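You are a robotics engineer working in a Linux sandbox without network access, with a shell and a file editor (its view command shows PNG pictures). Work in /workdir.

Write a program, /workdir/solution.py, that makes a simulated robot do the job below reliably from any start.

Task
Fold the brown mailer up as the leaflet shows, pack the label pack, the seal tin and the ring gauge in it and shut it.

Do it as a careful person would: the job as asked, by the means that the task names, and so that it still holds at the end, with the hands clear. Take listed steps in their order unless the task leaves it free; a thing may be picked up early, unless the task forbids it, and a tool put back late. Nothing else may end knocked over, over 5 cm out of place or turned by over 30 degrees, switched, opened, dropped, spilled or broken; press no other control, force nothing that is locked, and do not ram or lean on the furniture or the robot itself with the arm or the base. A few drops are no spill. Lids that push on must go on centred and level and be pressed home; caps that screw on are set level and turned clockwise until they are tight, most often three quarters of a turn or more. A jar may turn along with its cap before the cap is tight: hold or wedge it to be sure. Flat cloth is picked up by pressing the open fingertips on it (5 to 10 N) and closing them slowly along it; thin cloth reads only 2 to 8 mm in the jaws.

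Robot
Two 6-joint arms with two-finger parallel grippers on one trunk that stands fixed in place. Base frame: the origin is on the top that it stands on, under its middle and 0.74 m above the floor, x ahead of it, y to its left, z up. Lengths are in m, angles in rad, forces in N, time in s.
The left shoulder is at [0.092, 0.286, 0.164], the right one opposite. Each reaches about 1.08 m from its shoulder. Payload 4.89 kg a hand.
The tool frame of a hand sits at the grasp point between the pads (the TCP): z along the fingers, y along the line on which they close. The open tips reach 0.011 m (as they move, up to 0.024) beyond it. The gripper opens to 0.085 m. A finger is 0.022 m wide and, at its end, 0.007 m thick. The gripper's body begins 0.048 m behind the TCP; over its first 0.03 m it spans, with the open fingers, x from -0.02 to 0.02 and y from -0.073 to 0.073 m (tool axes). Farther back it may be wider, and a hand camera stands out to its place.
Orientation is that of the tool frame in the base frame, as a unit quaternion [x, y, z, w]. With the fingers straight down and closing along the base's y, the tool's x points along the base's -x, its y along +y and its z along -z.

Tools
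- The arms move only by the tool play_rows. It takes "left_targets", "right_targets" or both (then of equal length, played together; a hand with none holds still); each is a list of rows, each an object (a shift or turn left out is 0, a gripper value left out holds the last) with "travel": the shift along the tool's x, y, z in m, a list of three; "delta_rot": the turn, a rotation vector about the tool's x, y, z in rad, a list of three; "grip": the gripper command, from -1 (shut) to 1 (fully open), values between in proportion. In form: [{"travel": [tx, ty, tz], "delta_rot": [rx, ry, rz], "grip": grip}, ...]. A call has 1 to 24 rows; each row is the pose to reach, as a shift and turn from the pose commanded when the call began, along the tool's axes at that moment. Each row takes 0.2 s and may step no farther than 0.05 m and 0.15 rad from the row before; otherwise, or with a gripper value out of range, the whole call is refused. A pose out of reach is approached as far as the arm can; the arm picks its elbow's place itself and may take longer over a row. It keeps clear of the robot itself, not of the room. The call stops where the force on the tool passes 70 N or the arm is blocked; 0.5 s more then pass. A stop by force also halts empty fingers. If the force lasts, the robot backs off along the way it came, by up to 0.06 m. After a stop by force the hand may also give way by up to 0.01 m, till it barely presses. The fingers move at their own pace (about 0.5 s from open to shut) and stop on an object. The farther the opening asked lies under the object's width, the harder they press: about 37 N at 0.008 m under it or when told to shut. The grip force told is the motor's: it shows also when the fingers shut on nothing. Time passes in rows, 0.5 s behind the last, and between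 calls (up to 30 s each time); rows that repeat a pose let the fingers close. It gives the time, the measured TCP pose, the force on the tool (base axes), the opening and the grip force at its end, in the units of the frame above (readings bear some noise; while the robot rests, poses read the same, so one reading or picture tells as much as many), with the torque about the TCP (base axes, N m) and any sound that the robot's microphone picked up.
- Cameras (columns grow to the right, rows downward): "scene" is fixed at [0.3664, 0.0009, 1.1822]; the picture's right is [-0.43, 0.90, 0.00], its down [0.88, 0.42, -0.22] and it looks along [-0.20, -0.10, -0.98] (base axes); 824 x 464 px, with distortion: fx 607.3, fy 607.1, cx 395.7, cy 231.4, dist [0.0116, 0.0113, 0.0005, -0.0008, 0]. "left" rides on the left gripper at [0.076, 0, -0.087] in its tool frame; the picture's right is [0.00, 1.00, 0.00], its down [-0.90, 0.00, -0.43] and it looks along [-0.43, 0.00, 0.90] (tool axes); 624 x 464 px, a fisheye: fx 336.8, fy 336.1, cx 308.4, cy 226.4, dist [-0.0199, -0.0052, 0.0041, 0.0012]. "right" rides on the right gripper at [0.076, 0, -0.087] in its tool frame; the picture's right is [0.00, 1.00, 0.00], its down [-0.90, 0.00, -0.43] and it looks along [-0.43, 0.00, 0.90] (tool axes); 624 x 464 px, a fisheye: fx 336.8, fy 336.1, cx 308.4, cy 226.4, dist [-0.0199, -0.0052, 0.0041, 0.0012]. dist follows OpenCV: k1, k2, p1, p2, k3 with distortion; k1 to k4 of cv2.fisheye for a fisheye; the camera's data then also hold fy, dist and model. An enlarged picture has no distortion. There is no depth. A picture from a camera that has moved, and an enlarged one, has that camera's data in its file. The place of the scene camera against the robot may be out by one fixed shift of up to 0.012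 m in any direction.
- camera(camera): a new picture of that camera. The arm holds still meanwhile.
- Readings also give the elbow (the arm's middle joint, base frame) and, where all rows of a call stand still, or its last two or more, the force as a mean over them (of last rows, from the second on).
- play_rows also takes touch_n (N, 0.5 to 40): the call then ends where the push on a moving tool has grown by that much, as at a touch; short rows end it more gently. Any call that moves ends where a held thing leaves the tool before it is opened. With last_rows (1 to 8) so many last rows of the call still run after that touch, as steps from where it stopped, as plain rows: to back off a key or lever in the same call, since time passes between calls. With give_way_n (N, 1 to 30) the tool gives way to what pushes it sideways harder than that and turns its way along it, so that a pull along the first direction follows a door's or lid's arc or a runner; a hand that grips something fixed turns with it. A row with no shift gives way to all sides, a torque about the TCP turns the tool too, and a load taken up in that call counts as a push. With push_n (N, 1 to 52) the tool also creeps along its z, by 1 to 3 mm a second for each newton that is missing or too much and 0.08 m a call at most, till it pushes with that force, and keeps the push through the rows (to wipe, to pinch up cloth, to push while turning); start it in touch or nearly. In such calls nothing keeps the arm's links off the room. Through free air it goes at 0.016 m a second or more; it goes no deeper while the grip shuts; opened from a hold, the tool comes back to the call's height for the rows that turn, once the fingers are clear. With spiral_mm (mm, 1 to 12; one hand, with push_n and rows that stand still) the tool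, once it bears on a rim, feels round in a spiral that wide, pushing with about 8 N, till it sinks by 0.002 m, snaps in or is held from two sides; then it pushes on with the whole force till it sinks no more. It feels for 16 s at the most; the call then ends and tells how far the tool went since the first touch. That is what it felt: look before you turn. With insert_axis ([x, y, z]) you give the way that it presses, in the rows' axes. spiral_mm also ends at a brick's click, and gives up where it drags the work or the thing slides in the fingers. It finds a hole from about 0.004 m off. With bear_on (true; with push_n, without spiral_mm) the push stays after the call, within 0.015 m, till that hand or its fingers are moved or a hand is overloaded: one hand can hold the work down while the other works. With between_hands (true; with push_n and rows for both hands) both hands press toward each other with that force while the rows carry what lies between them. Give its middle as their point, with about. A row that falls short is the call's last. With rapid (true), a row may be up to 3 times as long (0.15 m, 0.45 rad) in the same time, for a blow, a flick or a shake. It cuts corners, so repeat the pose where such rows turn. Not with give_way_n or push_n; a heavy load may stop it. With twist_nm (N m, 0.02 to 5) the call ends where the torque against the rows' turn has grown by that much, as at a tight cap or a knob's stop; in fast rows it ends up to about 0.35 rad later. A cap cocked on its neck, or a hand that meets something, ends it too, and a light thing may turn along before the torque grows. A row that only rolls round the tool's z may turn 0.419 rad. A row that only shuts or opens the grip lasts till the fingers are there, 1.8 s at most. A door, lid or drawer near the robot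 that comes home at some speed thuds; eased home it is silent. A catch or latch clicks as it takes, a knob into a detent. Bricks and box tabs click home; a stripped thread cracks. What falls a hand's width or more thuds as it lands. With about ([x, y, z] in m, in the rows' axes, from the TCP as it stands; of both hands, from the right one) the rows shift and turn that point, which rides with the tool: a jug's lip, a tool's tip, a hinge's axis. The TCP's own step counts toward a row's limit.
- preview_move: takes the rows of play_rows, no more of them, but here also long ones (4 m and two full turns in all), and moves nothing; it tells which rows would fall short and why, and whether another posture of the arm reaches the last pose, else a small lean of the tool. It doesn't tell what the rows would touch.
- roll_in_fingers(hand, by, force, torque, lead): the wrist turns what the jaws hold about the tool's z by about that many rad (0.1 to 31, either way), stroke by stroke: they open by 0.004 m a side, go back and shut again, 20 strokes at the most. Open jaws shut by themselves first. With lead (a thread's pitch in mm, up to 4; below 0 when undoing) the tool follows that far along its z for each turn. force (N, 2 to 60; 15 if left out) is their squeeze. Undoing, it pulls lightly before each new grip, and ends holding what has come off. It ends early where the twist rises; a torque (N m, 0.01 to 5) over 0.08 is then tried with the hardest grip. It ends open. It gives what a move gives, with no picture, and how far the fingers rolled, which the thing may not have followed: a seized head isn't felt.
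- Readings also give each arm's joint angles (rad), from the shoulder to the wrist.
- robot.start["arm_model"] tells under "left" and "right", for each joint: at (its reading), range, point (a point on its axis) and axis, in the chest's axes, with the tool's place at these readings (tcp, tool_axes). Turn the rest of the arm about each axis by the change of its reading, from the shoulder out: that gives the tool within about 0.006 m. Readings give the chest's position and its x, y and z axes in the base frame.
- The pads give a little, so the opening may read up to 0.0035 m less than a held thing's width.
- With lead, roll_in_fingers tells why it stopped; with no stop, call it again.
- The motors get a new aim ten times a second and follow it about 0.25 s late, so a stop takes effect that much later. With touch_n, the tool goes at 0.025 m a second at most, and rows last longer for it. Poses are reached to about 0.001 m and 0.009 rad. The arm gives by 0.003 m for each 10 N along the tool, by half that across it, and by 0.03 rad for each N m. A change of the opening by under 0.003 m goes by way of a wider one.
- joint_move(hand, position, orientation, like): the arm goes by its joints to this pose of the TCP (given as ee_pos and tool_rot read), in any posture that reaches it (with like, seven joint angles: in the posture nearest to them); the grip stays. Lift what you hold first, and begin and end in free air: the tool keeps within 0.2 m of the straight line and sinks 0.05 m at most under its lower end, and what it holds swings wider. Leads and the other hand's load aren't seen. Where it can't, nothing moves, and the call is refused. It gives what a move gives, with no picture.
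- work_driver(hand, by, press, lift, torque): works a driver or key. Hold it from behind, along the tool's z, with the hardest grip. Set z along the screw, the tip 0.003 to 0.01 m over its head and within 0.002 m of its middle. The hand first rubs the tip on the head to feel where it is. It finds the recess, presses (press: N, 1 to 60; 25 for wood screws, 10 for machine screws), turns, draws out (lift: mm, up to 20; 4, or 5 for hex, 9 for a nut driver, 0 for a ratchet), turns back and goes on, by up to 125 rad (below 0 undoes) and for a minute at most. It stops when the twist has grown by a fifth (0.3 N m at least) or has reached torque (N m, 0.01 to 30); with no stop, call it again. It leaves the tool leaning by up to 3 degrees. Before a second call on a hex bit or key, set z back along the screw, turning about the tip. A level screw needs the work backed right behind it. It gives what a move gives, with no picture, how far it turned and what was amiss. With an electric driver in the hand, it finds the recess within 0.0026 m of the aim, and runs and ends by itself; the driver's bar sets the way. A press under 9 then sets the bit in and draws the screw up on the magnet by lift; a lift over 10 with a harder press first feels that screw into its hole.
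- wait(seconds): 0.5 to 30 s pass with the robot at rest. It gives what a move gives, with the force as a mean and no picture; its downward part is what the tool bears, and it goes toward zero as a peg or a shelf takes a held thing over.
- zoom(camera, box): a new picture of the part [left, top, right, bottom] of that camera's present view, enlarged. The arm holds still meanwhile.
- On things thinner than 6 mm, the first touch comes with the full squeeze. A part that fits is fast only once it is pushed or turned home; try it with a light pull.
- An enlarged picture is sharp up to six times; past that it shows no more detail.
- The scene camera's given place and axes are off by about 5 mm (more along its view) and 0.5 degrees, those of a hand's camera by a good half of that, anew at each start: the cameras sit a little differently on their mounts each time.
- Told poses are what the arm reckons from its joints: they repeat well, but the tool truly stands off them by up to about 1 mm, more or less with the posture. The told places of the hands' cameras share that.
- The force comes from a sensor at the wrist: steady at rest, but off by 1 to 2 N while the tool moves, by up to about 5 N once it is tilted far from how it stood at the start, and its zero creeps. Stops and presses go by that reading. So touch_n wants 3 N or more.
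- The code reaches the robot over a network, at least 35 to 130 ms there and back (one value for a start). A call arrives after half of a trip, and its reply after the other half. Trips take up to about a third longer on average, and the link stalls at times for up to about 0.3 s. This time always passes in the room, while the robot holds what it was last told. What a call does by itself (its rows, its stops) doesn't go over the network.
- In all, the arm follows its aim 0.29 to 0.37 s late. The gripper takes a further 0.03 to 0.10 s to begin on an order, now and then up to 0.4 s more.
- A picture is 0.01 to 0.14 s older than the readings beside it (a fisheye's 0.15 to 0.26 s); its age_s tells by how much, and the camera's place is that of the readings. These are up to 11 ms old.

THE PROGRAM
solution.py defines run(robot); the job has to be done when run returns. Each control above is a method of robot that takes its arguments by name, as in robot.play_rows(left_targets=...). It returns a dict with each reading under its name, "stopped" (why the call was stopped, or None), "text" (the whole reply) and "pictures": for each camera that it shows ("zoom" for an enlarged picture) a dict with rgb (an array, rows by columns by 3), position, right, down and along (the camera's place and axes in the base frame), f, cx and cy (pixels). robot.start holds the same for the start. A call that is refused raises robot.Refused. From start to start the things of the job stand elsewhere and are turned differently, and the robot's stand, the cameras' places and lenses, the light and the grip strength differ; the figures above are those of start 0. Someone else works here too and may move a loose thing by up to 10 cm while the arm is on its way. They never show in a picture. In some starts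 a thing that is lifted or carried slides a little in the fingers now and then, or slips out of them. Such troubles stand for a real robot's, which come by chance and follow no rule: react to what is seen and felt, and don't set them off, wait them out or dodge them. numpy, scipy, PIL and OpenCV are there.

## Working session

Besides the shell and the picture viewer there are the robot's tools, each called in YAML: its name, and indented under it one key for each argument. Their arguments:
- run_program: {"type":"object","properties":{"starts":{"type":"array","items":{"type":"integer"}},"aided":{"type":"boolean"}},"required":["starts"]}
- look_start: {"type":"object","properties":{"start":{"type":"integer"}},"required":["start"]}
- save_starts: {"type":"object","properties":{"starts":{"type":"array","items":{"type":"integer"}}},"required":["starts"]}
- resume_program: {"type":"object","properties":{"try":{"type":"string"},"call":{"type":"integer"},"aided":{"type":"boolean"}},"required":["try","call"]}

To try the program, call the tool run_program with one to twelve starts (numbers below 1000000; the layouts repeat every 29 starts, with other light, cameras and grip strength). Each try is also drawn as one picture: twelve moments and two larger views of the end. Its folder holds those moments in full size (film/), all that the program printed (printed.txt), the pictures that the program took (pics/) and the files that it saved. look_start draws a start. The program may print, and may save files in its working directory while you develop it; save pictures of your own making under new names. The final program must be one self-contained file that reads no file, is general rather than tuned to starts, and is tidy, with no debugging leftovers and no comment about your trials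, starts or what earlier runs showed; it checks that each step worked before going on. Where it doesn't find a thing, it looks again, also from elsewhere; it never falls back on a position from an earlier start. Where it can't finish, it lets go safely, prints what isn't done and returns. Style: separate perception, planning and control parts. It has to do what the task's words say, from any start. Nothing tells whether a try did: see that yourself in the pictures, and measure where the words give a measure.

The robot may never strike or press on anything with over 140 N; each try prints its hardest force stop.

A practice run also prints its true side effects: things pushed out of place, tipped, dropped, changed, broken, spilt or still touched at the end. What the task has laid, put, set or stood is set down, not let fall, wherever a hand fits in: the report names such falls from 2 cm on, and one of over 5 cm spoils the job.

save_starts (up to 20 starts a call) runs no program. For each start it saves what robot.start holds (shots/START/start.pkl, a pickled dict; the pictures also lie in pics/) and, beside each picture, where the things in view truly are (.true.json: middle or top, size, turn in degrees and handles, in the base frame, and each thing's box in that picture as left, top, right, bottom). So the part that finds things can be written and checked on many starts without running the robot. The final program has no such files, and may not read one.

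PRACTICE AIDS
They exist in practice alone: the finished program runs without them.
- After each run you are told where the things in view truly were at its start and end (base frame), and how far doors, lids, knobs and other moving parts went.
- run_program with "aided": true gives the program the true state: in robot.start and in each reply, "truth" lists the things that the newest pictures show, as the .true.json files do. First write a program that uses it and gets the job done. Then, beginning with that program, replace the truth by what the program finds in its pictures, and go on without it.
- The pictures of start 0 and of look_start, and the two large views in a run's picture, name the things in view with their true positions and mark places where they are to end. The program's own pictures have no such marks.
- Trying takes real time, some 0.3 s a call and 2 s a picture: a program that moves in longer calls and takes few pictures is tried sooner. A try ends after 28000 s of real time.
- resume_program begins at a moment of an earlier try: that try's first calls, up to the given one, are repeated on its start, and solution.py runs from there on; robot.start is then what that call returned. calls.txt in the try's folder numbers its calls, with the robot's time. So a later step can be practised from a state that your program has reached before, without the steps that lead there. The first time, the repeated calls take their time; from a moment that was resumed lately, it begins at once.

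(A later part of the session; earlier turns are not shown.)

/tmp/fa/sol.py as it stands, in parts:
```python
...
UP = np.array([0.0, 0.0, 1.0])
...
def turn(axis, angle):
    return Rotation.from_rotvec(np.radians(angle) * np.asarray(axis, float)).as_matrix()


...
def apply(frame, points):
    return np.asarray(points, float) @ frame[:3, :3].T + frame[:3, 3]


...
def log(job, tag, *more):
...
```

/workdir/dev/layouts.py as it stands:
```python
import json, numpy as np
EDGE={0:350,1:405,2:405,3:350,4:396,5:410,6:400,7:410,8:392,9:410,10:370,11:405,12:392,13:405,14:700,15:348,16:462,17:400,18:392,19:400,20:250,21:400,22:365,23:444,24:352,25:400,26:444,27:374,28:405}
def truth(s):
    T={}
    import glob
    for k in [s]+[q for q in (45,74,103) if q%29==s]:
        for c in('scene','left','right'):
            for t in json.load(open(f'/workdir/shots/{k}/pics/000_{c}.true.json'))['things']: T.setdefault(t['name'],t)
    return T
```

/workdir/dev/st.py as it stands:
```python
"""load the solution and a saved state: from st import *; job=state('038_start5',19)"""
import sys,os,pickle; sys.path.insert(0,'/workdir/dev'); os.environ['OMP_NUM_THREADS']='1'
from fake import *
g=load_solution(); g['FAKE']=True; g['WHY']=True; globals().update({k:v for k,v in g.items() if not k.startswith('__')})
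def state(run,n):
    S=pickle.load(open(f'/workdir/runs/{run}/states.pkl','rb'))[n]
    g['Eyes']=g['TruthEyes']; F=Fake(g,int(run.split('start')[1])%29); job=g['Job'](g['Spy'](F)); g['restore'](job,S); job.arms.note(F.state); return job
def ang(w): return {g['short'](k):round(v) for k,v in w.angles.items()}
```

resume_program:
  try: "runs/038_start5"
  call: 168
  aided: true

```text
start 5: the program ran to its end; ended at 927 s after 231 calls; force stops 0; side effects: none; picture: runs/041_start5/film.png
truly, at the start (base frame, m): brown mailer middle [0.254, 0.073, 0.002], turned 124.0 degrees; label pack middle [0.186, -0.335, 0.008], turned 70.0 degrees; brown mailer inside top [0.251, 0.071, 0.003], turned 124.0 degrees; seal tin middle [0.29, 0.308, 0.008], turned -51.0 degrees; ring gauge middle [-0.001, 0.285, 0.008], turned -124.0 degrees; brown mailer left front ear middle [0.392, 0.028, 0.002], turned to -0.0 degrees (shut 90.0, open 0.0); brown mailer left inner wall middle [0.367, -0.092, 0.002], turned to 0.0 degrees (shut 90.0, open 0.0); brown mailer left wall top middle [0.347, -0.062, 0.002], turned to 0.0 degrees (shut 90.0, open 0.0); brown mailer left outer wall middle [0.326, -0.032, 0.002], turned to -0.0 degrees (shut 90.0, open 0.0); brown mailer front wall middle [0.328, 0.124, 0.002], turned to 0.0 degrees (shut 90.0, open 0.0); brown mailer left back ear middle [0.246, -0.072, 0.002], turned to 0.0 degrees (shut 90.0, open 0.0); brown mailer right front ear middle [0.263, 0.218, 0.002], turned to -0.0 degrees (shut 90.0, open 0.0); brown mailer back wall middle [0.18, 0.023, 0.002], turned to -0.0 degrees (shut 90.0, open 0.0)
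truly, at the end (base frame, m): brown mailer middle [0.382, -0.038, 0.002], turned 90.0 degrees; brown mailer right wall top middle [0.382, 0.052, 0.069], turned to 80.7 degrees (shut 90.0, open 0.0); brown mailer left wall top middle [0.382, -0.128, 0.069], turned to 80.0 degrees (shut 90.0, open 0.0); brown mailer right front ear middle [0.414, 0.052, 0.034], turned to 89.6 degrees (shut 90.0, open 0.0); brown mailer right lid wing middle [0.381, 0.043, 0.042], turned to 92.5 degrees (shut 90.0, open 0.0); brown mailer right outer wall middle [0.382, 0.055, 0.035], turned to 89.7 degrees (shut 90.0, open 0.0); brown mailer right inner wall middle [0.382, 0.048, 0.037], turned to 98.6 degrees (shut 90.0, open 0.0); brown mailer left lid wing middle [0.38, -0.12, 0.042], turned to 90.7 degrees (shut 90.0, open 0.0); brown mailer left outer wall middle [0.382, -0.132, 0.035], turned to 89.7 degrees (shut 90.0, open 0.0); brown mailer left inner wall middle [0.382, -0.125, 0.037], turned to 99.3 degrees (shut 90.0, open 0.0); brown mailer lid middle [0.382, -0.038, 0.066], turned to 91.0 degrees (shut 90.0, open 0.0); brown mailer front wall middle [0.439, -0.038, 0.035], turned to 89.2 degrees (shut 90.0, open 0.0); brown mailer tuck flap middle [0.436, -0.038, 0.034], turned to 88.6 degrees (shut 90.0, open 0.0); brown mailer back wall middle [0.326, -0.038, 0.035], turned to 91.1 degrees (shut 90.0, open 0.0)
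truly, parts that move: brown mailer left front ear turns from 90 (shut) to 0 (open) degrees: -0 at the start, -0 to 96.8 on the way, 89.5 at the end; brown mailer left inner wall turns from 90 (shut) to 0 (open) degrees: 0 at the start, 0 to 110.4 on the way, 99.3 at the end; brown mailer left wall top turns from 90 (shut) to 0 (open) degrees: 0 at the start, -0.6 to 93.3 on the way, 80 at the end; brown mailer left outer wall turns from 90 (shut) to 0 (open) degrees: -0 at the start, -0 to 90.5 on the way, 89.7 at the end; brown mailer front wall turns from 90 (shut) to 0 (open) degrees: 0 at the start, 0 to 91.2 on the way, 89.2 at the end; brown mailer left back ear turns from 90 (shut) to 0 (open) degrees: 0 at the start, 0 to 96.7 on the way, 89.5 at the end; brown mailer right front ear turns from 90 (shut) to 0 (open) degrees: -0 at the start, -0 to 90.5 on the way, 89.6 at the end; brown mailer back wall turns from 90 (shut) to 0 (open) degrees: -0 at the start, -0 to 91.1 on the way, 91.1 at the end
own F [-2,5,18] [0,-1,1] lid=0 box [ 0 -2  2] 0 0
181 443s down F [2,5,27] [0,0,1] rwt=76 riw=105 box [ 0 -2  2] 0 0
  # 182 play_rows heard: click, click
182 444s down F [3,7,33] [0,0,1] rwt=81 riw=100 box [ 0 -2  2] 0 0
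193 462s after F [-1,4,1] [-1,-1,0] 
== 11 folding the left outer wall 193
199 481s tipped F [2,4,-2] [-1,0,0] fw=88 box [-31   1  72] 0 46
208 497s after F [-1,4,1] [-1,-1,1] fw=91 low=20
== 12 locking the left outer wall 208
213 509s upright F [-1,1,0] [-1,-1,1] 
217 523s rolling F [1,1,0] [-1,0,2] low=90 lwt=93 liw=10 box [ 2 -1  2] 1 0
218 526s rolled F [0,1,2] [1,-1,-1] lid=2 lfe=90 lbe=90 lwt=71 liw=103 box [-3 -1  3] 0 1
219 528s pinch 9.2 F [1,1,2] [-1,-1,-1] lwt=70 liw=110 box [-1  0  3] 0 1
221 531s down F [-2,1,0] [-2,5,21] lwt=75 liw=106
  # 222 play_rows heard: click, click
222 533s down F [-2,1,0] [0,3,24] lwt=80 liw=100
233 551s after F [-1,5,1] [-1,0,1] 
== 13 packing the label pack 233
239 564s grip right 52.0 F [-1,4,1] [0,0,3] 
244 577s felt 0.8 F [-1,4,1] [-1,1,4] 
253 587s after F [-1,4,1] [-1,0,0] 
== 14 packing the seal tin 253
259 601s grip left 52.0 F [-1,2,1] [-1,0,1] 
265 613s felt 1.9 F [0,2,2] [-1,0,1] 
275 629s after F [-1,4,1] [-1,0,1] 
== 15 packing the ring gauge 275
281 642s grip left 51.2 F [2,2,-1] [-1,0,1] 
  # 283 play_rows stopped in row 1 (left hand): the held thing left the tool; the commanded pose is now the measured one
a thing slipped out of the left hand
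300 679s grip left 51.2 F [2,2,-1] [-1,0,1] 
307 696s felt 1.7 F [0,4,2] [-1,0,1] 
316 706s after F [-1,4,2] [-1,0,1] 
== 16 folding the right lid wing 316
325 742s over F [1,1,0] [-2,1,1] lid=-1 tf=2 rlw=156 box [-1 -5  2] 0 0
335 759s after F [-1,5,1] [-2,-1,1] rlw=93
== 17 folding the left lid wing 335
342 789s over F [2,1,-1] [-2,-1,1] llw=153 box [ 1 -2  2] 0 0
351 801s after F [-1,5,1] [-1,0,1] llw=91
== 18 folding the tuck flap 351
364 839s tucked F [0,4,24] [-4,-2,5] lid=1 tf=102
375 859s after F [-1,5,1] [-2,-1,2] tf=60
== 19 folding the lid 375
383 881s astride F [0,4,26] [-1,0,1] tf=77
384 886s 36 F [0,3,26] [-2,1,3] lid=30 tf=92
  # 385 play_rows stopped in row 9 (right hand): the held thing left the tool; the commanded pose is now the measured one
387 891s swung F [0,5,26] [-2,-3,4] lid=45 tf=124
388 893s entered F [1,5,26] [-2,-1,6] lid=63 tf=115
389 896s home F [1,4,26] [-1,0,3] fw=89 lid=91 tf=89 box [ 0 -2  2] 0 0
399 927s after F [-1,4,1] [-2,0,1] 
The mailer is folded, packed and shut.
BRIEF 15:ptrgx2 last 19 folding the lid
```

View /workdir/runs/041_start5/film.png

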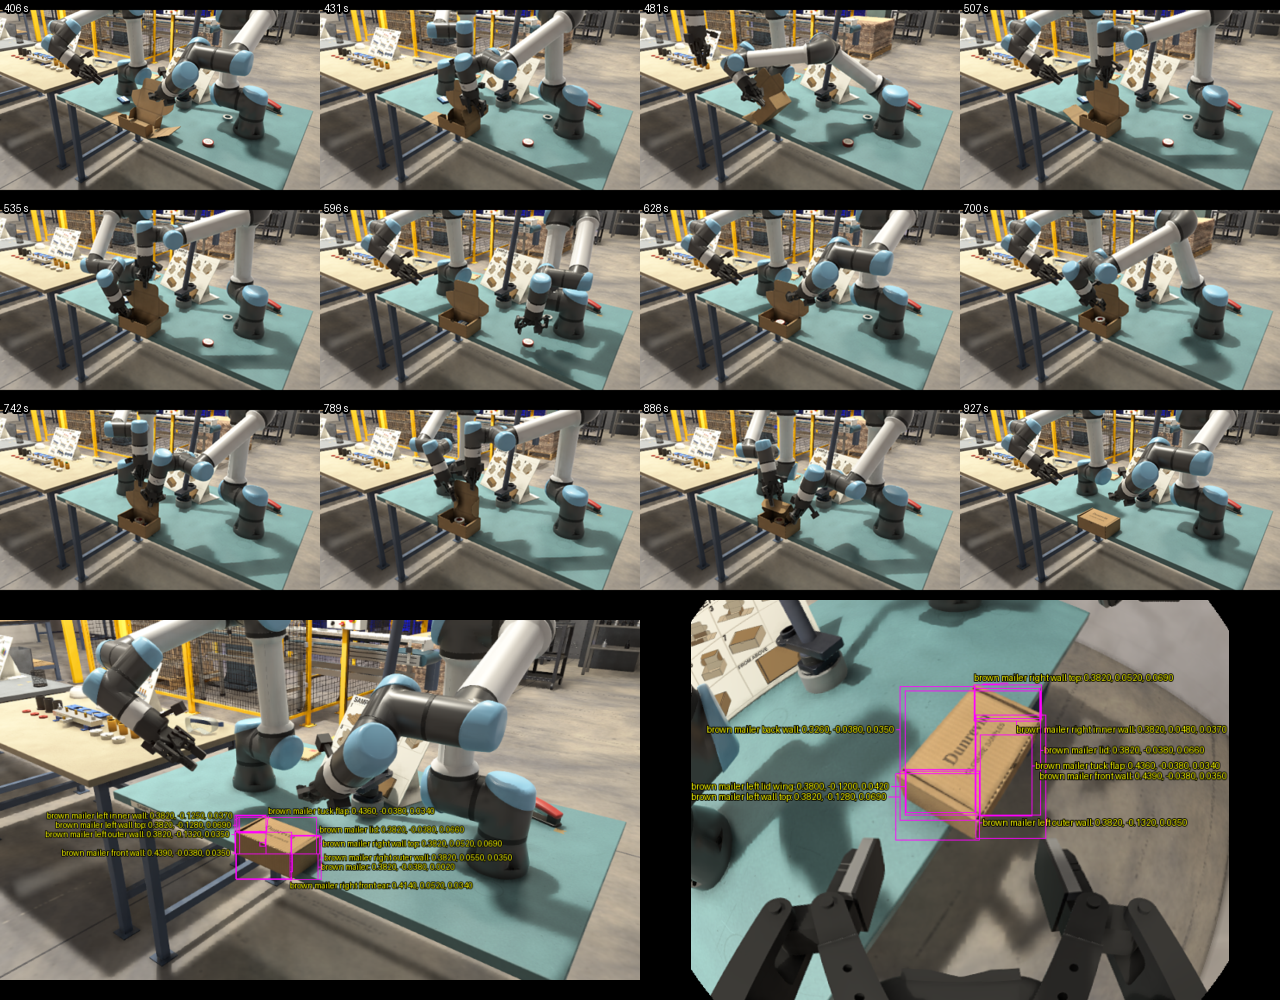

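```bash
cd /workdir; cat /tmp/fa_all.txt
cp -r src bak/src_041
```

```text
0: folding the right back ear: the left hand finds no way|  travel from [ -8.  -3. 111.  69.  53.  37.] [170.1 -81.3 238.7] {}|  travel to [-11.  -2. 158. 119.  47. 124.] [131.   88.3  15.4] {'own': 2.9, 'rbe': 4.9, 'riw': 7.4}|folding the right back ear: the left hand finds no way|Giving up: folding the right back ear did not work. |BRIEF 7:ftrbex4 last 7 folding the right back ear|MB 149 cpu 49.9 sim 260|
1:   places [353.   0.] [350.   0.]|BRIEF 3:stmx0 last 19 folding the lid|MB 149 cpu 53.9 sim 731|
2:   places [353.   0.] [350.   0.]|  travel from [ 65.  34. 107. 180.  93.   4.] [-366.8  -51.8   76.8] {}|  travel to [-23. -22. 124.  56.  64.  23.] [166.3 -87.1 238.7] {}|  travel from [ 65.  34. 107. 180.  93.   4.] [-366.8  -51.8   76.8] {}|  travel to [-23. -22. 124.  56.  64.  23.] [166.3 -87.1 238.7] {}|BRIEF 4:stmx0 last 20 folding the lid|MB 155 cpu 59.5 sim 738|
3: Giving up: the label pack is nowhere to be seen. |BRIEF last -1 |MB 104 cpu 3.5 sim 76|
4:   places [353.   0.] [341.   0.]|BRIEF 3:stmx0 last 19 folding the lid|MB 152 cpu 40.3 sim 705|
5:   places [355. -40.] [355. -40.]|BRIEF 3:stmx0 last 19 folding the lid|MB 150 cpu 45.0 sim 708|
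6:   places [353.   0.] [345.   0.]|BRIEF 3:stmx0 last 19 folding the lid|MB 149 cpu 40.1 sim 682|
7:   places [355.   0.] [355.   0.]|BRIEF 4:stmx0 last 20 folding the lid|MB 149 cpu 41.8 sim 733|
8:   places [353.   0.] [337.   0.]|BRIEF last 20 folding the lid|MB 149 cpu 47.1 sim 739|
9:   places [355.   0.] [355.   0.]|BRIEF 4:stmx0 last 20 folding the lid|MB 152 cpu 47.2 sim 763|
10:   places [353.   0.] [320.   0.]|BRIEF last 20 folding the lid|MB 152 cpu 46.6 sim 754|
11:   places [353.   0.] [350.   0.]|BRIEF 3:stmx0 last 19 folding the lid|MB 149 cpu 42.6 sim 685|
12:   places [353.   0.] [337.   0.]|BRIEF last 19 folding the lid|MB 149 cpu 48.7 sim 722|
13:   places [353.   0.] [350.   0.]|BRIEF 3:stmx0 last 19 folding the lid|MB 149 cpu 36.3 sim 694|
14: folding the back wall: the right hand has no room at the front wall|folding the back wall: the left hand has no room at the front wall|folding the back wall: the right hand has no room at the front wall|folding the back wall: the left hand has no room at the front wall|Giving up: folding the back wall did not work. |BRIEF 1:ftfwx2 2:ftbwx4 last 2 folding the back wall|MB 111 cpu 4.7 sim 108|
15: Giving up: the ring gauge is nowhere to be seen. |BRIEF last -1 |MB 104 cpu 2.7 sim 74|
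16:   places [370.   0.] [370.   0.]|BRIEF 5:stmx0 last 21 folding the lid|MB 150 cpu 41.5 sim 767|
17:   places [353.   0.] [345.   0.]|BRIEF 4:stmx0 last 20 folding the lid|MB 149 cpu 34.2 sim 712|
18:   places [353. -40.] [337. -40.]|BRIEF last 19 folding the lid|MB 149 cpu 45.3 sim 735|
19:   places [353.   0.] [345.   0.]|BRIEF 3:stmx0 last 19 folding the lid|MB 149 cpu 40.0 sim 707|
20: Giving up: the table has no room for the mailer. |BRIEF last -1 |MB 103 cpu 1.2 sim 36|
21:   places [353.   0.] [345.   0.]|BRIEF 3:stmx0 last 19 folding the lid|MB 151 cpu 41.2 sim 684|
22:   places [353. -20.] [320. -20.]|BRIEF last 19 folding the lid|MB 149 cpu 50.8 sim 741|
23:   places [370.  40.] [370.  40.]|BRIEF 4:stmx0 last 20 folding the lid|MB 150 cpu 48.3 sim 728|
24: folding the right back ear: the left hand finds no way|  travel from [ -5.   3. 105.  71.  51.  40.] [ 170.1 -118.3  238.7] {}|  travel to [ -6.   0. 157. 125.  44. -50.] [131.   88.3  15.4] {'own': 4.4, 'rbe': 4.9, 'riw': 7.4}|folding the right back ear: the left hand finds no way|Giving up: folding the right back ear did not work. |BRIEF 6:ftrbex4 last 6 folding the right back ear|MB 149 cpu 44.6 sim 249|
25:   places [353.   0.] [345.   0.]|BRIEF 3:stmx0 last 19 folding the lid|MB 149 cpu 32.7 sim 730|
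26:   places [370.   0.] [370.   0.]|BRIEF 4:stmx0 last 20 folding the lid|MB 149 cpu 36.0 sim 713|
27:   places [353.   0.] [320.   0.]|BRIEF last 20 folding the lid|MB 150 cpu 47.7 sim 756|
28:   places [353.   0.] [350.   0.]|BRIEF 3:stmx0 last 19 folding the lid|MB 150 cpu 44.3 sim 703|
```

```bash
cd /workdir; cat > dev/sv.py <<'EOF'
"""recorded views"""
import pickle, cv2, numpy as np, sys, os
def load(run):
    d=pickle.load(open(f'/workdir/runs/{run}/seen.pkl','rb'))
    for v in d['views']: v['picture']['rgb']=cv2.imdecode(v['picture']['png'],1)
    return d
def montage(ims,cols,w,out,labels=None):
    ims=[cv2.resize(i,(w,int(i.shape[0]*w/i.shape[1])),interpolation=cv2.INTER_AREA if w<i.shape[1] else cv2.INTER_CUBIC) for i in ims]
    for k,i in enumerate(ims):
        t=str(labels[k] if labels else k); cv2.putText(i,t,(4,16),0,0.5,(0,0,0),3); cv2.putText(i,t,(4,16),0,0.5,(255,255,0),1)
    while len(ims)%cols: ims.append(ims[0]*0)
    cv2.imwrite(out,np.vstack([np.hstack(ims[i:i+cols]) for i in range(0,len(ims),cols)])[...,::-1])
EOF
cd dev; python3 - <<'EOF'
from sv import *
d=load('038_start7')
for r in d['records']: print(r['name'],r['views'],r['args'],r['step'])
print({k:v for k,v in d['views'][0]['picture'].items() if k not in('png','rgb')})
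montage([v['picture']['rgb'] for v in d['views'][:20]],4,400,'/tmp/a.png')
montage([v['picture']['rgb'] for v in d['views'][20:]],5,330,'/tmp/b.png',list(range(20,80)))
EOF
```

```text
find_table_edge [0, 1] () 
find_mailer [0, 1] () 
calibrate [2, 3, 4, 5, 6, 7] () 
find_things [0, 1, 2, 3, 4, 5, 6, 7] (['label pack', 'seal tin', 'ring gauge'],) 
track [8] ((),) folding the front wall
track [9, 10] (('front wall',),) folding the front wall
track [11] (('back wall', 'front wall'),) folding the back wall
track [12] (('back wall',),) folding the back wall
track [13] (('front wall',),) folding the front wall
track [14] (('right back ear', 'back wall'),) folding the right back ear
track [15] (('right front ear', 'front wall'),) folding the right front ear
track [16] (('left back ear', 'back wall'),) folding the left back ear
track [17] (('left front ear', 'front wall'),) folding the left front ear
track [18, 19] (('front wall', 'back wall'),) folding the left front ear
track [20, 21] (('right outer wall', 'front wall', 'back wall'),) folding the right outer wall
track [22, 23] (('right outer wall', 'right wall top', 'right inner wall', 'back wall', 'lid'),) locking the right outer wall
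track [24, 25] (('left outer wall', 'front wall', 'back wall'),) folding the left outer wall
track [26, 27] (('left outer wall', 'left wall top', 'left inner wall', 'back wall', 'lid'),) locking the left outer wall
locate [28] ('label pack',) packing the label pack
locate [29] ('label pack',) packing the label pack
track [30, 31] ((),) packing the label pack
locate [32] ('seal tin',) packing the seal tin
locate [33] ('seal tin',) packing the seal tin
track [34, 35] ((),) packing the seal tin
locate [36] ('ring gauge',) packing the ring gauge
locate [37] ('ring gauge',) packing the ring gauge
track [38, 39] ((),) packing the ring gauge
track [40, 41] (('right lid wing', 'lid'),) folding the right lid wing
track [42, 43] (('left lid wing', 'lid'),) folding the left lid wing
track [44] (('tuck flap', 'lid'),) folding the tuck flap
track [45] (('lid', 'tuck flap'),) folding the lid
track [46] (('lid', 'tuck flap'),) folding the lid
track [47] (('lid', 'tuck flap'),) folding the lid
track [48] (('lid', 'tuck flap'),) folding the lid
{'position': array([0.3708, 0.3786, 0.4639]), 'right': array([-0.2578,  0.9662, -0.0019]), 'down': array([ 0.9513,  0.2535, -0.1752]), 'along': array([-0.1687, -0.0471, -0.9846]), 'f': 336.8, 'cx': 308.4, 'cy': 226.4, 'fy': 336.1, 'dist': array([-0.0199, -0.0052,  0.0041,  0.0012]), 'model': 'fisheye', 'age_s': 0.239}
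```

View /tmp/a.png

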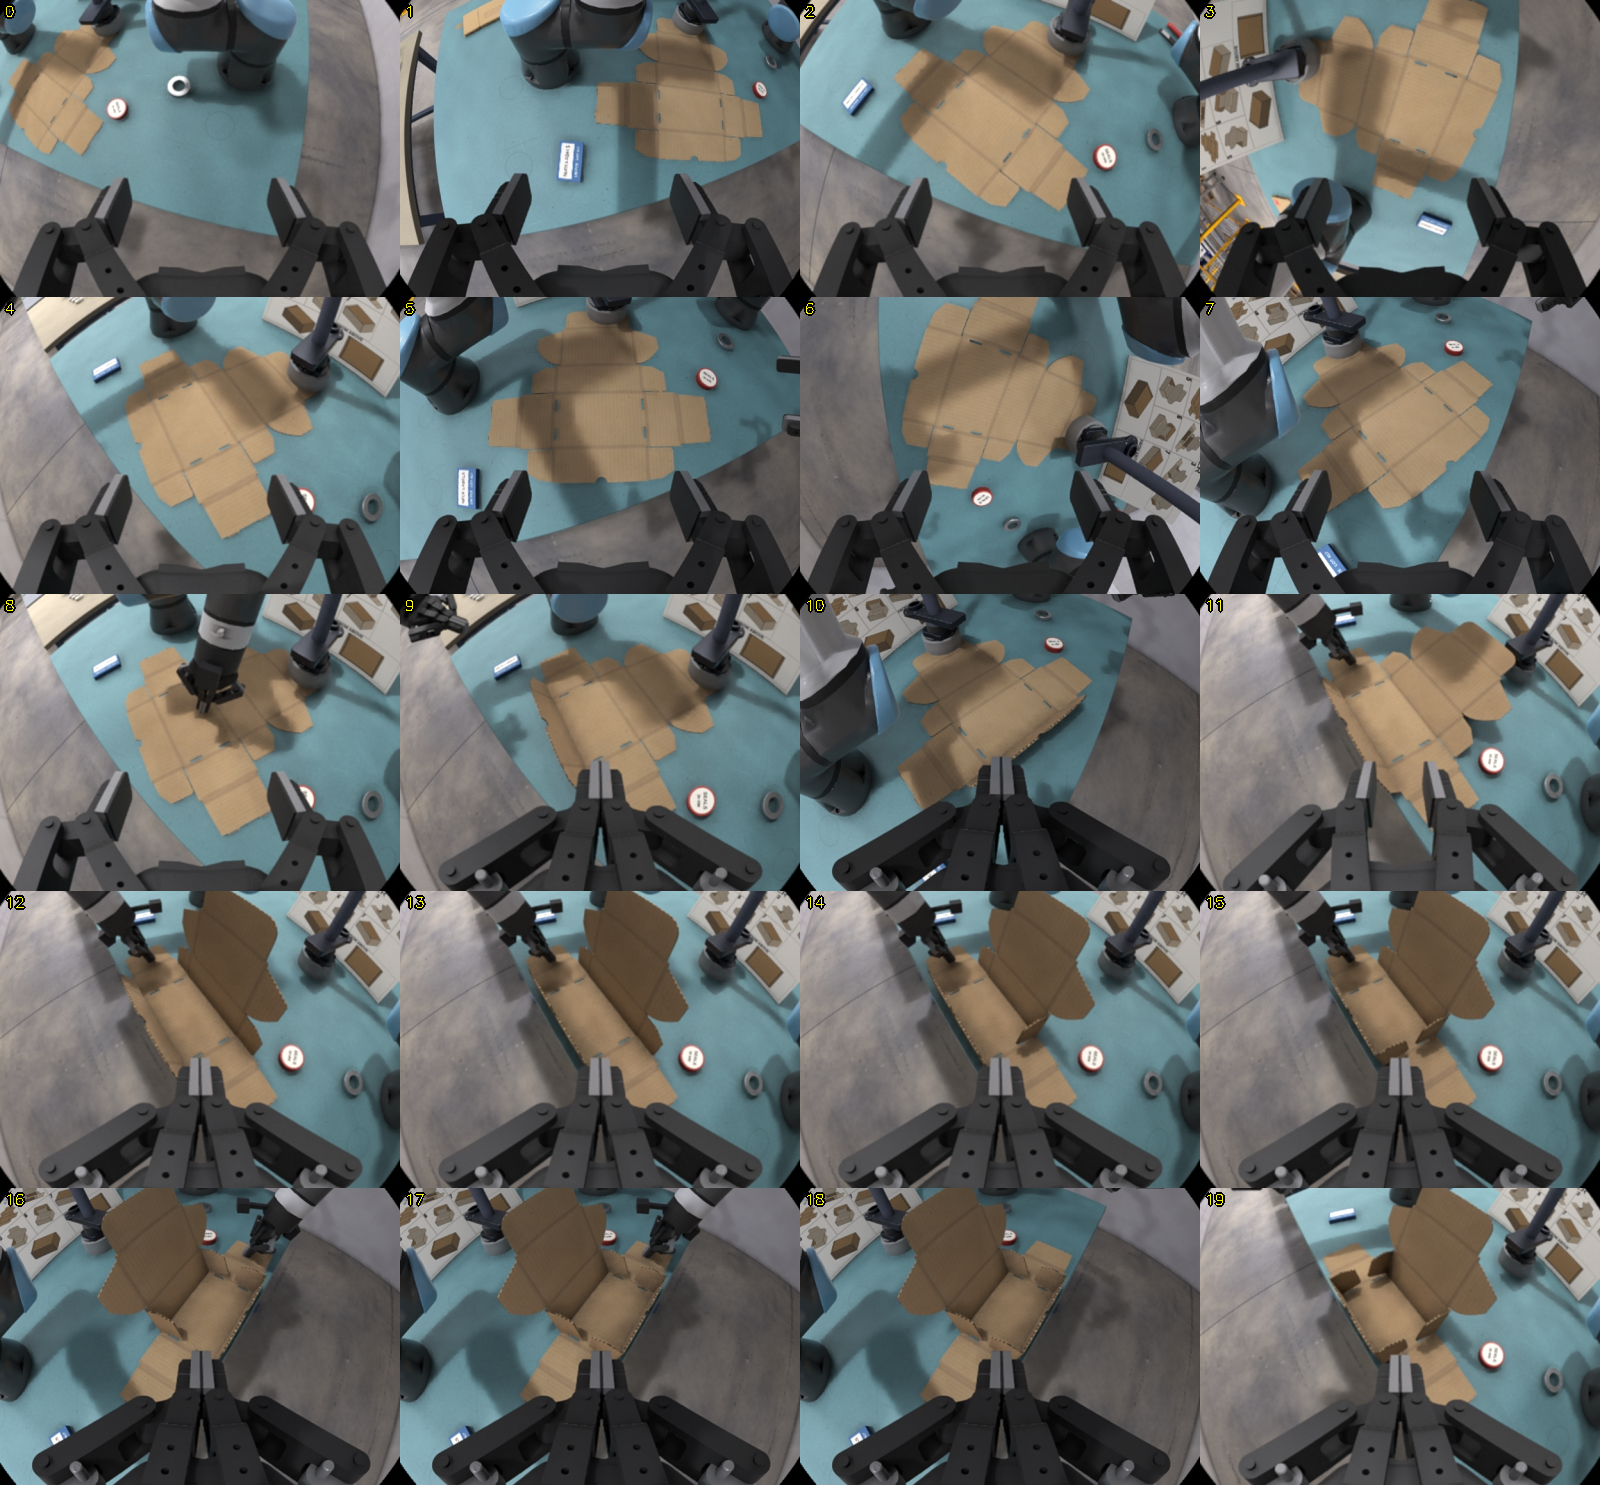

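View /tmp/b.png

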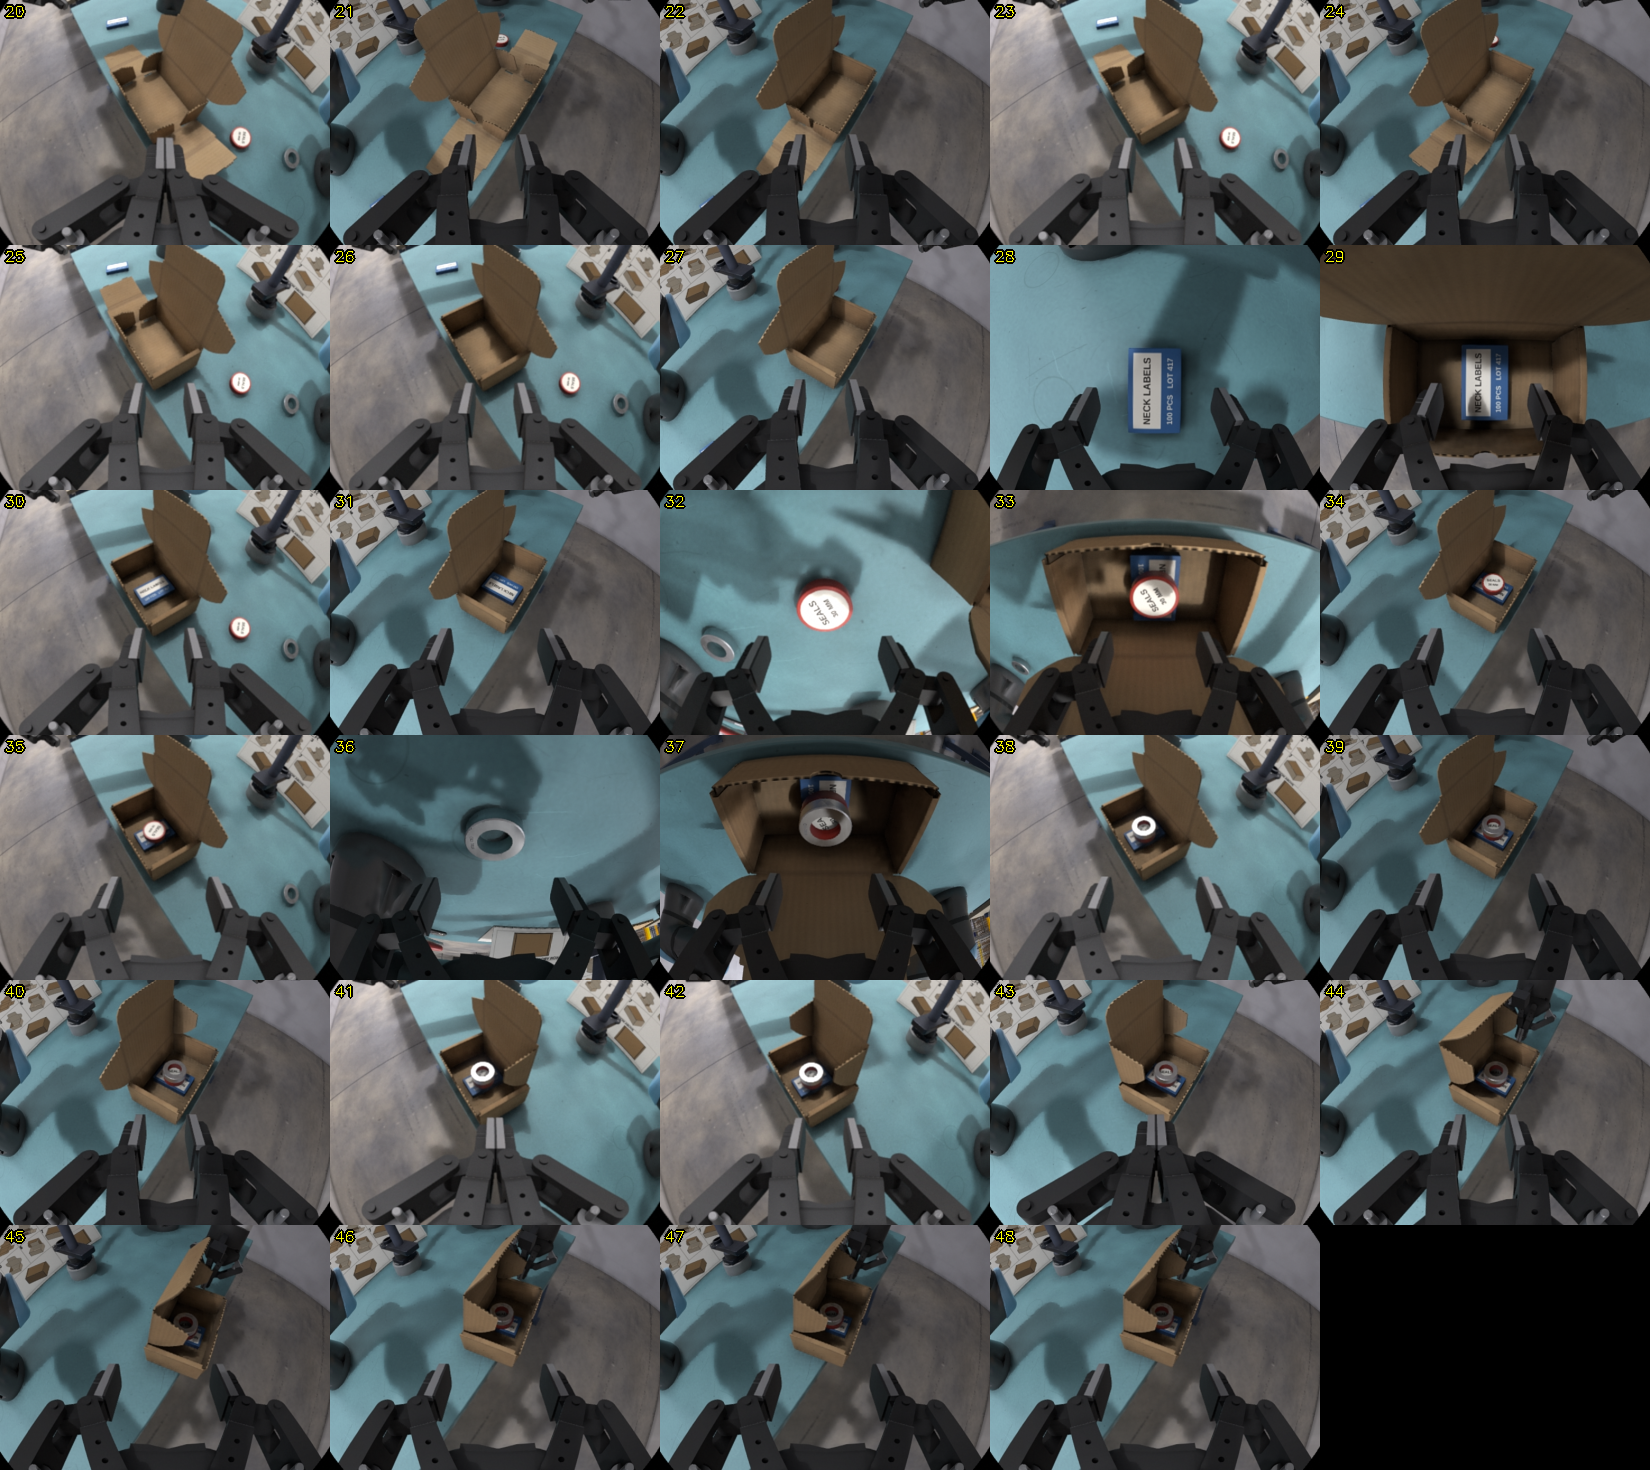

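```bash
cd /workdir/dev; cat > p1.py <<'EOF'
from sv import *
from st import *
import glob,json
def proj(p,P):
    R=np.stack([p['right'],p['down'],p['along']],1); c=(P-1000*p['position'])@R
    r=np.hypot(c[...,0],c[...,1]); th=np.arctan2(r,c[...,2]); k=p['dist']; d=th*(1+k[0]*th**2+k[1]*th**4+k[2]*th**6+k[3]*th**8)/r
    return np.stack([p['f']*d*c[...,0]+p['cx'],p['fy']*d*c[...,1]+p['cy']],-1)
def col(p,P):
    uv=proj(p,P).round().astype(int); ok=(uv[:,0]>0)&(uv[:,0]<623)&(uv[:,1]>0)&(uv[:,1]<270); im=cv2.GaussianBlur(p['rgb'].astype(np.float32),(0,0),1)+4
    c=im[uv[ok,1],uv[ok,0]]
    if len(c)<5: return '-'
    a=np.log(c[:,0]/c[:,2]); b=np.log(c[:,1]**2/c[:,0]/c[:,2])/2
    return '%5.2f(%4.2f) %5.2f %3d'%(np.median(a),np.subtract(*np.percentile(a,[80,20])),np.median(b),np.median(c[:,1]))
G=lambda a,b,c,d,z=0:np.array([(x,y,z) for x in np.linspace(a,b,12) for y in np.linspace(c,d,12)])
for s in (1,3,5,7,8,9,15,16,18,22,23,26):
    d=load(f'038_start{s}')
    for i in (2,5,len(d['views'])-6):
        v=d['views'][i]; p=v['picture']; e=v['belief']['table_edge']; T=v['truth']
        ring=np.array(T['ring gauge']['centre'])*1000+np.array([(21*np.cos(a),21*np.sin(a),8) for a in np.arange(0,6.3,.3)])
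        print(s,i,v['hand'][0],'table',col(p,G(150,e-20,-420,420)),'card',col(p,apply(v['box'],G(-80,80,-50,50,3))),'floor',col(p,G(e+40,e+200,-300,300)),'ring',col(p,ring))
import layouts
print({tuple((n,tuple(t['size'])) for n,t in sorted(layouts.truth(s).items()) if n in('brown mailer','label pack','seal tin','ring gauge')) for s in range(29)}.__len__())
for n in ('brown mailer','label pack','seal tin','ring gauge'): print(n,{tuple(layouts.truth(s)[n]['size']) for s in range(29) if n in layouts.truth(s)})
EOF
python3 p1.py
```

```text
1 2 l table -0.33(0.71)  0.10 179 card  0.33(0.02)  0.04 186 floor -0.04(0.03) -0.01 150 ring -0.09(0.02)  0.00 145
1 5 r table -0.33(0.76)  0.05 163 card  0.33(0.02)  0.04 177 floor  0.01(0.02) -0.01  90 ring -0.12(0.07)  0.00 118
1 26 l table -0.35(0.05)  0.11 166 card  0.05(0.05)  0.02  77 floor -0.01(0.13) -0.01  78 ring -0.06(0.04)  0.01 221
3 2 l table -0.09(0.68)  0.06 170 card  0.43(0.02)  0.04 176 floor  0.05(0.03) -0.02 157 ring -0.00(0.03) -0.02 138
3 5 r table -0.06(0.75)  0.07 151 card  0.45(0.02)  0.04 174 floor  0.14(0.03) -0.02  67 ring -0.00(0.07) -0.00 100
3 10 l table  0.09(0.64)  0.05 206 card  0.42(0.02)  0.04 204 floor  0.05(0.05) -0.02 184 ring -
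5 2 l table -0.22(0.70)  0.11 201 card  0.44(0.02)  0.06 205 floor  0.06(0.03)  0.01 172 ring  0.00(0.05)  0.02 192
5 5 r table -0.18(0.75)  0.12 154 card  0.48(0.02)  0.07 171 floor - ring  0.03(0.05)  0.02 170
5 43 r table -0.19(0.88)  0.13 114 card  0.51(0.44)  0.06 110 floor  0.19(0.03)  0.02 111 ring  0.13(0.05)  0.02 131
7 2 l table -0.04(0.76)  0.05 142 card  0.42(0.02)  0.04 161 floor - ring -0.10(0.19)  0.02  96
7 5 r table -0.32(0.81)  0.10 113 card  0.40(0.02)  0.04 137 floor  0.07(0.09) -0.01  77 ring -0.08(0.04) -0.01  72
7 43 r table -0.29(0.90)  0.10 103 card  0.39(0.41)  0.02  84 floor  0.06(0.04) -0.01  85 ring  0.04(0.09) -0.02 102
8 2 l table -0.17(0.69)  0.10 197 card  0.50(0.04)  0.05 199 floor - ring -
8 5 r table -0.27(0.73)  0.13 162 card  0.44(0.02)  0.06 184 floor - ring -0.06(0.14)  0.04 123
8 22 r table  0.41(0.84)  0.06 110 card  0.48(0.02)  0.06 161 floor  0.16(0.03)  0.00 125 ring -0.00(0.23)  0.02 104
9 2 l table -0.04(0.77)  0.06 125 card  0.47(0.02)  0.04 140 floor - ring  0.00(0.03) -0.01 120
9 5 r table -0.31(0.80)  0.10 116 card  0.41(0.03)  0.04 130 floor  0.10(0.05) -0.02  89 ring -0.21(0.29)  0.04  76
9 47 r table -0.30(0.90)  0.10  86 card  0.42(0.50)  0.02  84 floor  0.08(0.04) -0.02  95 ring  0.04(0.30) -0.03  96
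15 2 l table  0.21(0.71)  0.08 153 card  0.50(0.02)  0.07 160 floor  0.12(0.02)  0.00 128 ring  0.03(0.06)  0.02 165
15 5 r table  0.06(0.76)  0.07 177 card  0.54(0.02)  0.06 193 floor  0.21(0.02)  0.00  95 ring  0.08(0.03)  0.01 204
15 4 l table  0.46(0.68)  0.07 156 card  0.50(0.02)  0.07 159 floor  0.13(0.05)  0.01 125 ring -0.01(0.27)  0.02 214
16 2 l table -0.19(0.78)  0.12 141 card  0.50(0.02)  0.07 156 floor - ring -0.06(0.23)  0.07 147
16 5 r table -0.27(0.80)  0.14 125 card  0.47(0.05)  0.07 140 floor  0.16(0.05)  0.02  98 ring -0.06(0.10)  0.04 103
16 51 r table  0.46(0.92)  0.08  87 card  0.48(0.43)  0.06  88 floor  0.15(0.04)  0.01  87 ring  0.10(0.05)  0.01  94
18 2 l table -0.19(0.71)  0.07 165 card  0.49(0.02)  0.05 171 floor  0.10(0.02) -0.01 139 ring -
18 5 r table -0.25(0.77)  0.09 152 card  0.43(0.02)  0.07 166 floor - ring -0.00(0.02)  0.01 126
18 14 l table  0.50(0.79)  0.05  91 card  0.52(0.02)  0.06 141 floor  0.11(0.04) -0.01 130 ring -
22 2 l table  0.48(0.73)  0.07 126 card  0.58(0.03)  0.06  97 floor - ring  0.07(0.04)  0.01 117
22 5 r table -0.25(0.78)  0.15 156 card  0.51(0.02)  0.07 169 floor  0.21(0.02)  0.01 128 ring  0.03(0.04)  0.02 157
22 14 r table  0.51(0.88)  0.08 128 card  0.53(0.02)  0.07 140 floor  0.19(0.04)  0.01 105 ring  0.57(0.02)  0.06  77
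23 2 l table -0.18(0.72)  0.11 145 card  0.52(0.02)  0.06 144 floor - ring  0.08(0.00) -0.00 131
23 5 r table -0.27(0.77)  0.12 150 card  0.47(0.02)  0.06 166 floor - ring -0.03(0.22)  0.02 125
23 30 l table -0.20(0.02)  0.12 135 card  0.19(0.03)  0.02  64 floor  0.18(0.18)  0.01  66 ring  0.07(0.04)  0.00 108
26 2 l table -0.25(0.74)  0.11 151 card  0.46(0.03)  0.06 159 floor - ring -0.15(0.13)  0.07 134
26 5 r table -0.28(0.79)  0.15 112 card  0.50(0.02)  0.06 139 floor - ring  0.02(0.09)  0.01 101
26 46 r table  0.09(0.83)  0.07  94 card  0.52(0.50)  0.05  58 floor  0.18(0.04)  0.01  97 ring  0.26(0.13)  0.00  53
3
brown mailer {(0.186, 0.113, 0.003)}
label pack {(0.085, 0.052, 0.016)}
seal tin {(0.052, 0.052, 0.016)}
ring gauge {(0.053, 0.053, 0.016)}
```

```bash
cd /workdir/dev; cat > p2.py <<'EOF'
from sv import *
from st import *
def proj(p,P):
    R=np.stack([p['right'],p['down'],p['along']],1); c=(P-1000*p['position'])@R
    r=np.hypot(c[...,0],c[...,1]); th=np.arctan2(r,c[...,2]); k=p['dist']; d=th*(1+k[0]*th**2+k[1]*th**4+k[2]*th**6+k[3]*th**8)/r
    return np.stack([p['f']*d*c[...,0]+p['cx'],p['fy']*d*c[...,1]+p['cy']],-1)
ims=[];L=[]
def ortho(v,n):
    c=np.array(v['truth'][n]['centre'])*1000+(0,0,8); X,Y=np.meshgrid(np.arange(-60,60,.75),np.arange(-60,60,.75))
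    uv=proj(v['picture'],c+np.stack([X,-Y,0*X],-1)@turn(UP,v['truth'][n]['yaw']).T).astype(np.float32)
    return cv2.remap(v['picture']['rgb'],uv[...,0],uv[...,1],1)
for n in ('ring gauge','seal tin','label pack'):
  k=0
  for run in ['041_start5']+[f'038_start{s}' for s in (7,9,16,26,22)]:
    d=load(run)
    for r in d['records']:
        if r['name']=='locate' and r['args'][0]==n and k<(20 if n=='ring gauge' else 10): ims.append(ortho(d['views'][r['views'][0]],n)); L.append(run[4:]); k+=1
  while len(ims)%10: ims.append(ims[0]*0); L.append('')
for n in ('ring gauge','label pack'):
  for s in (1,3,5,7,8,9,15,16,18,22):
    d=load(f'038_start{s}'); T=d['views'][7]['truth']; v=d['views'][0 if T[n]['centre'][1]>0 else 1]; v['truth']=T
    ims.append(ortho(v,n)); L.append(s)
montage(ims,10,160,'/tmp/a.png',L)
EOF
python3 p2.py
```

```text
(no output)
```

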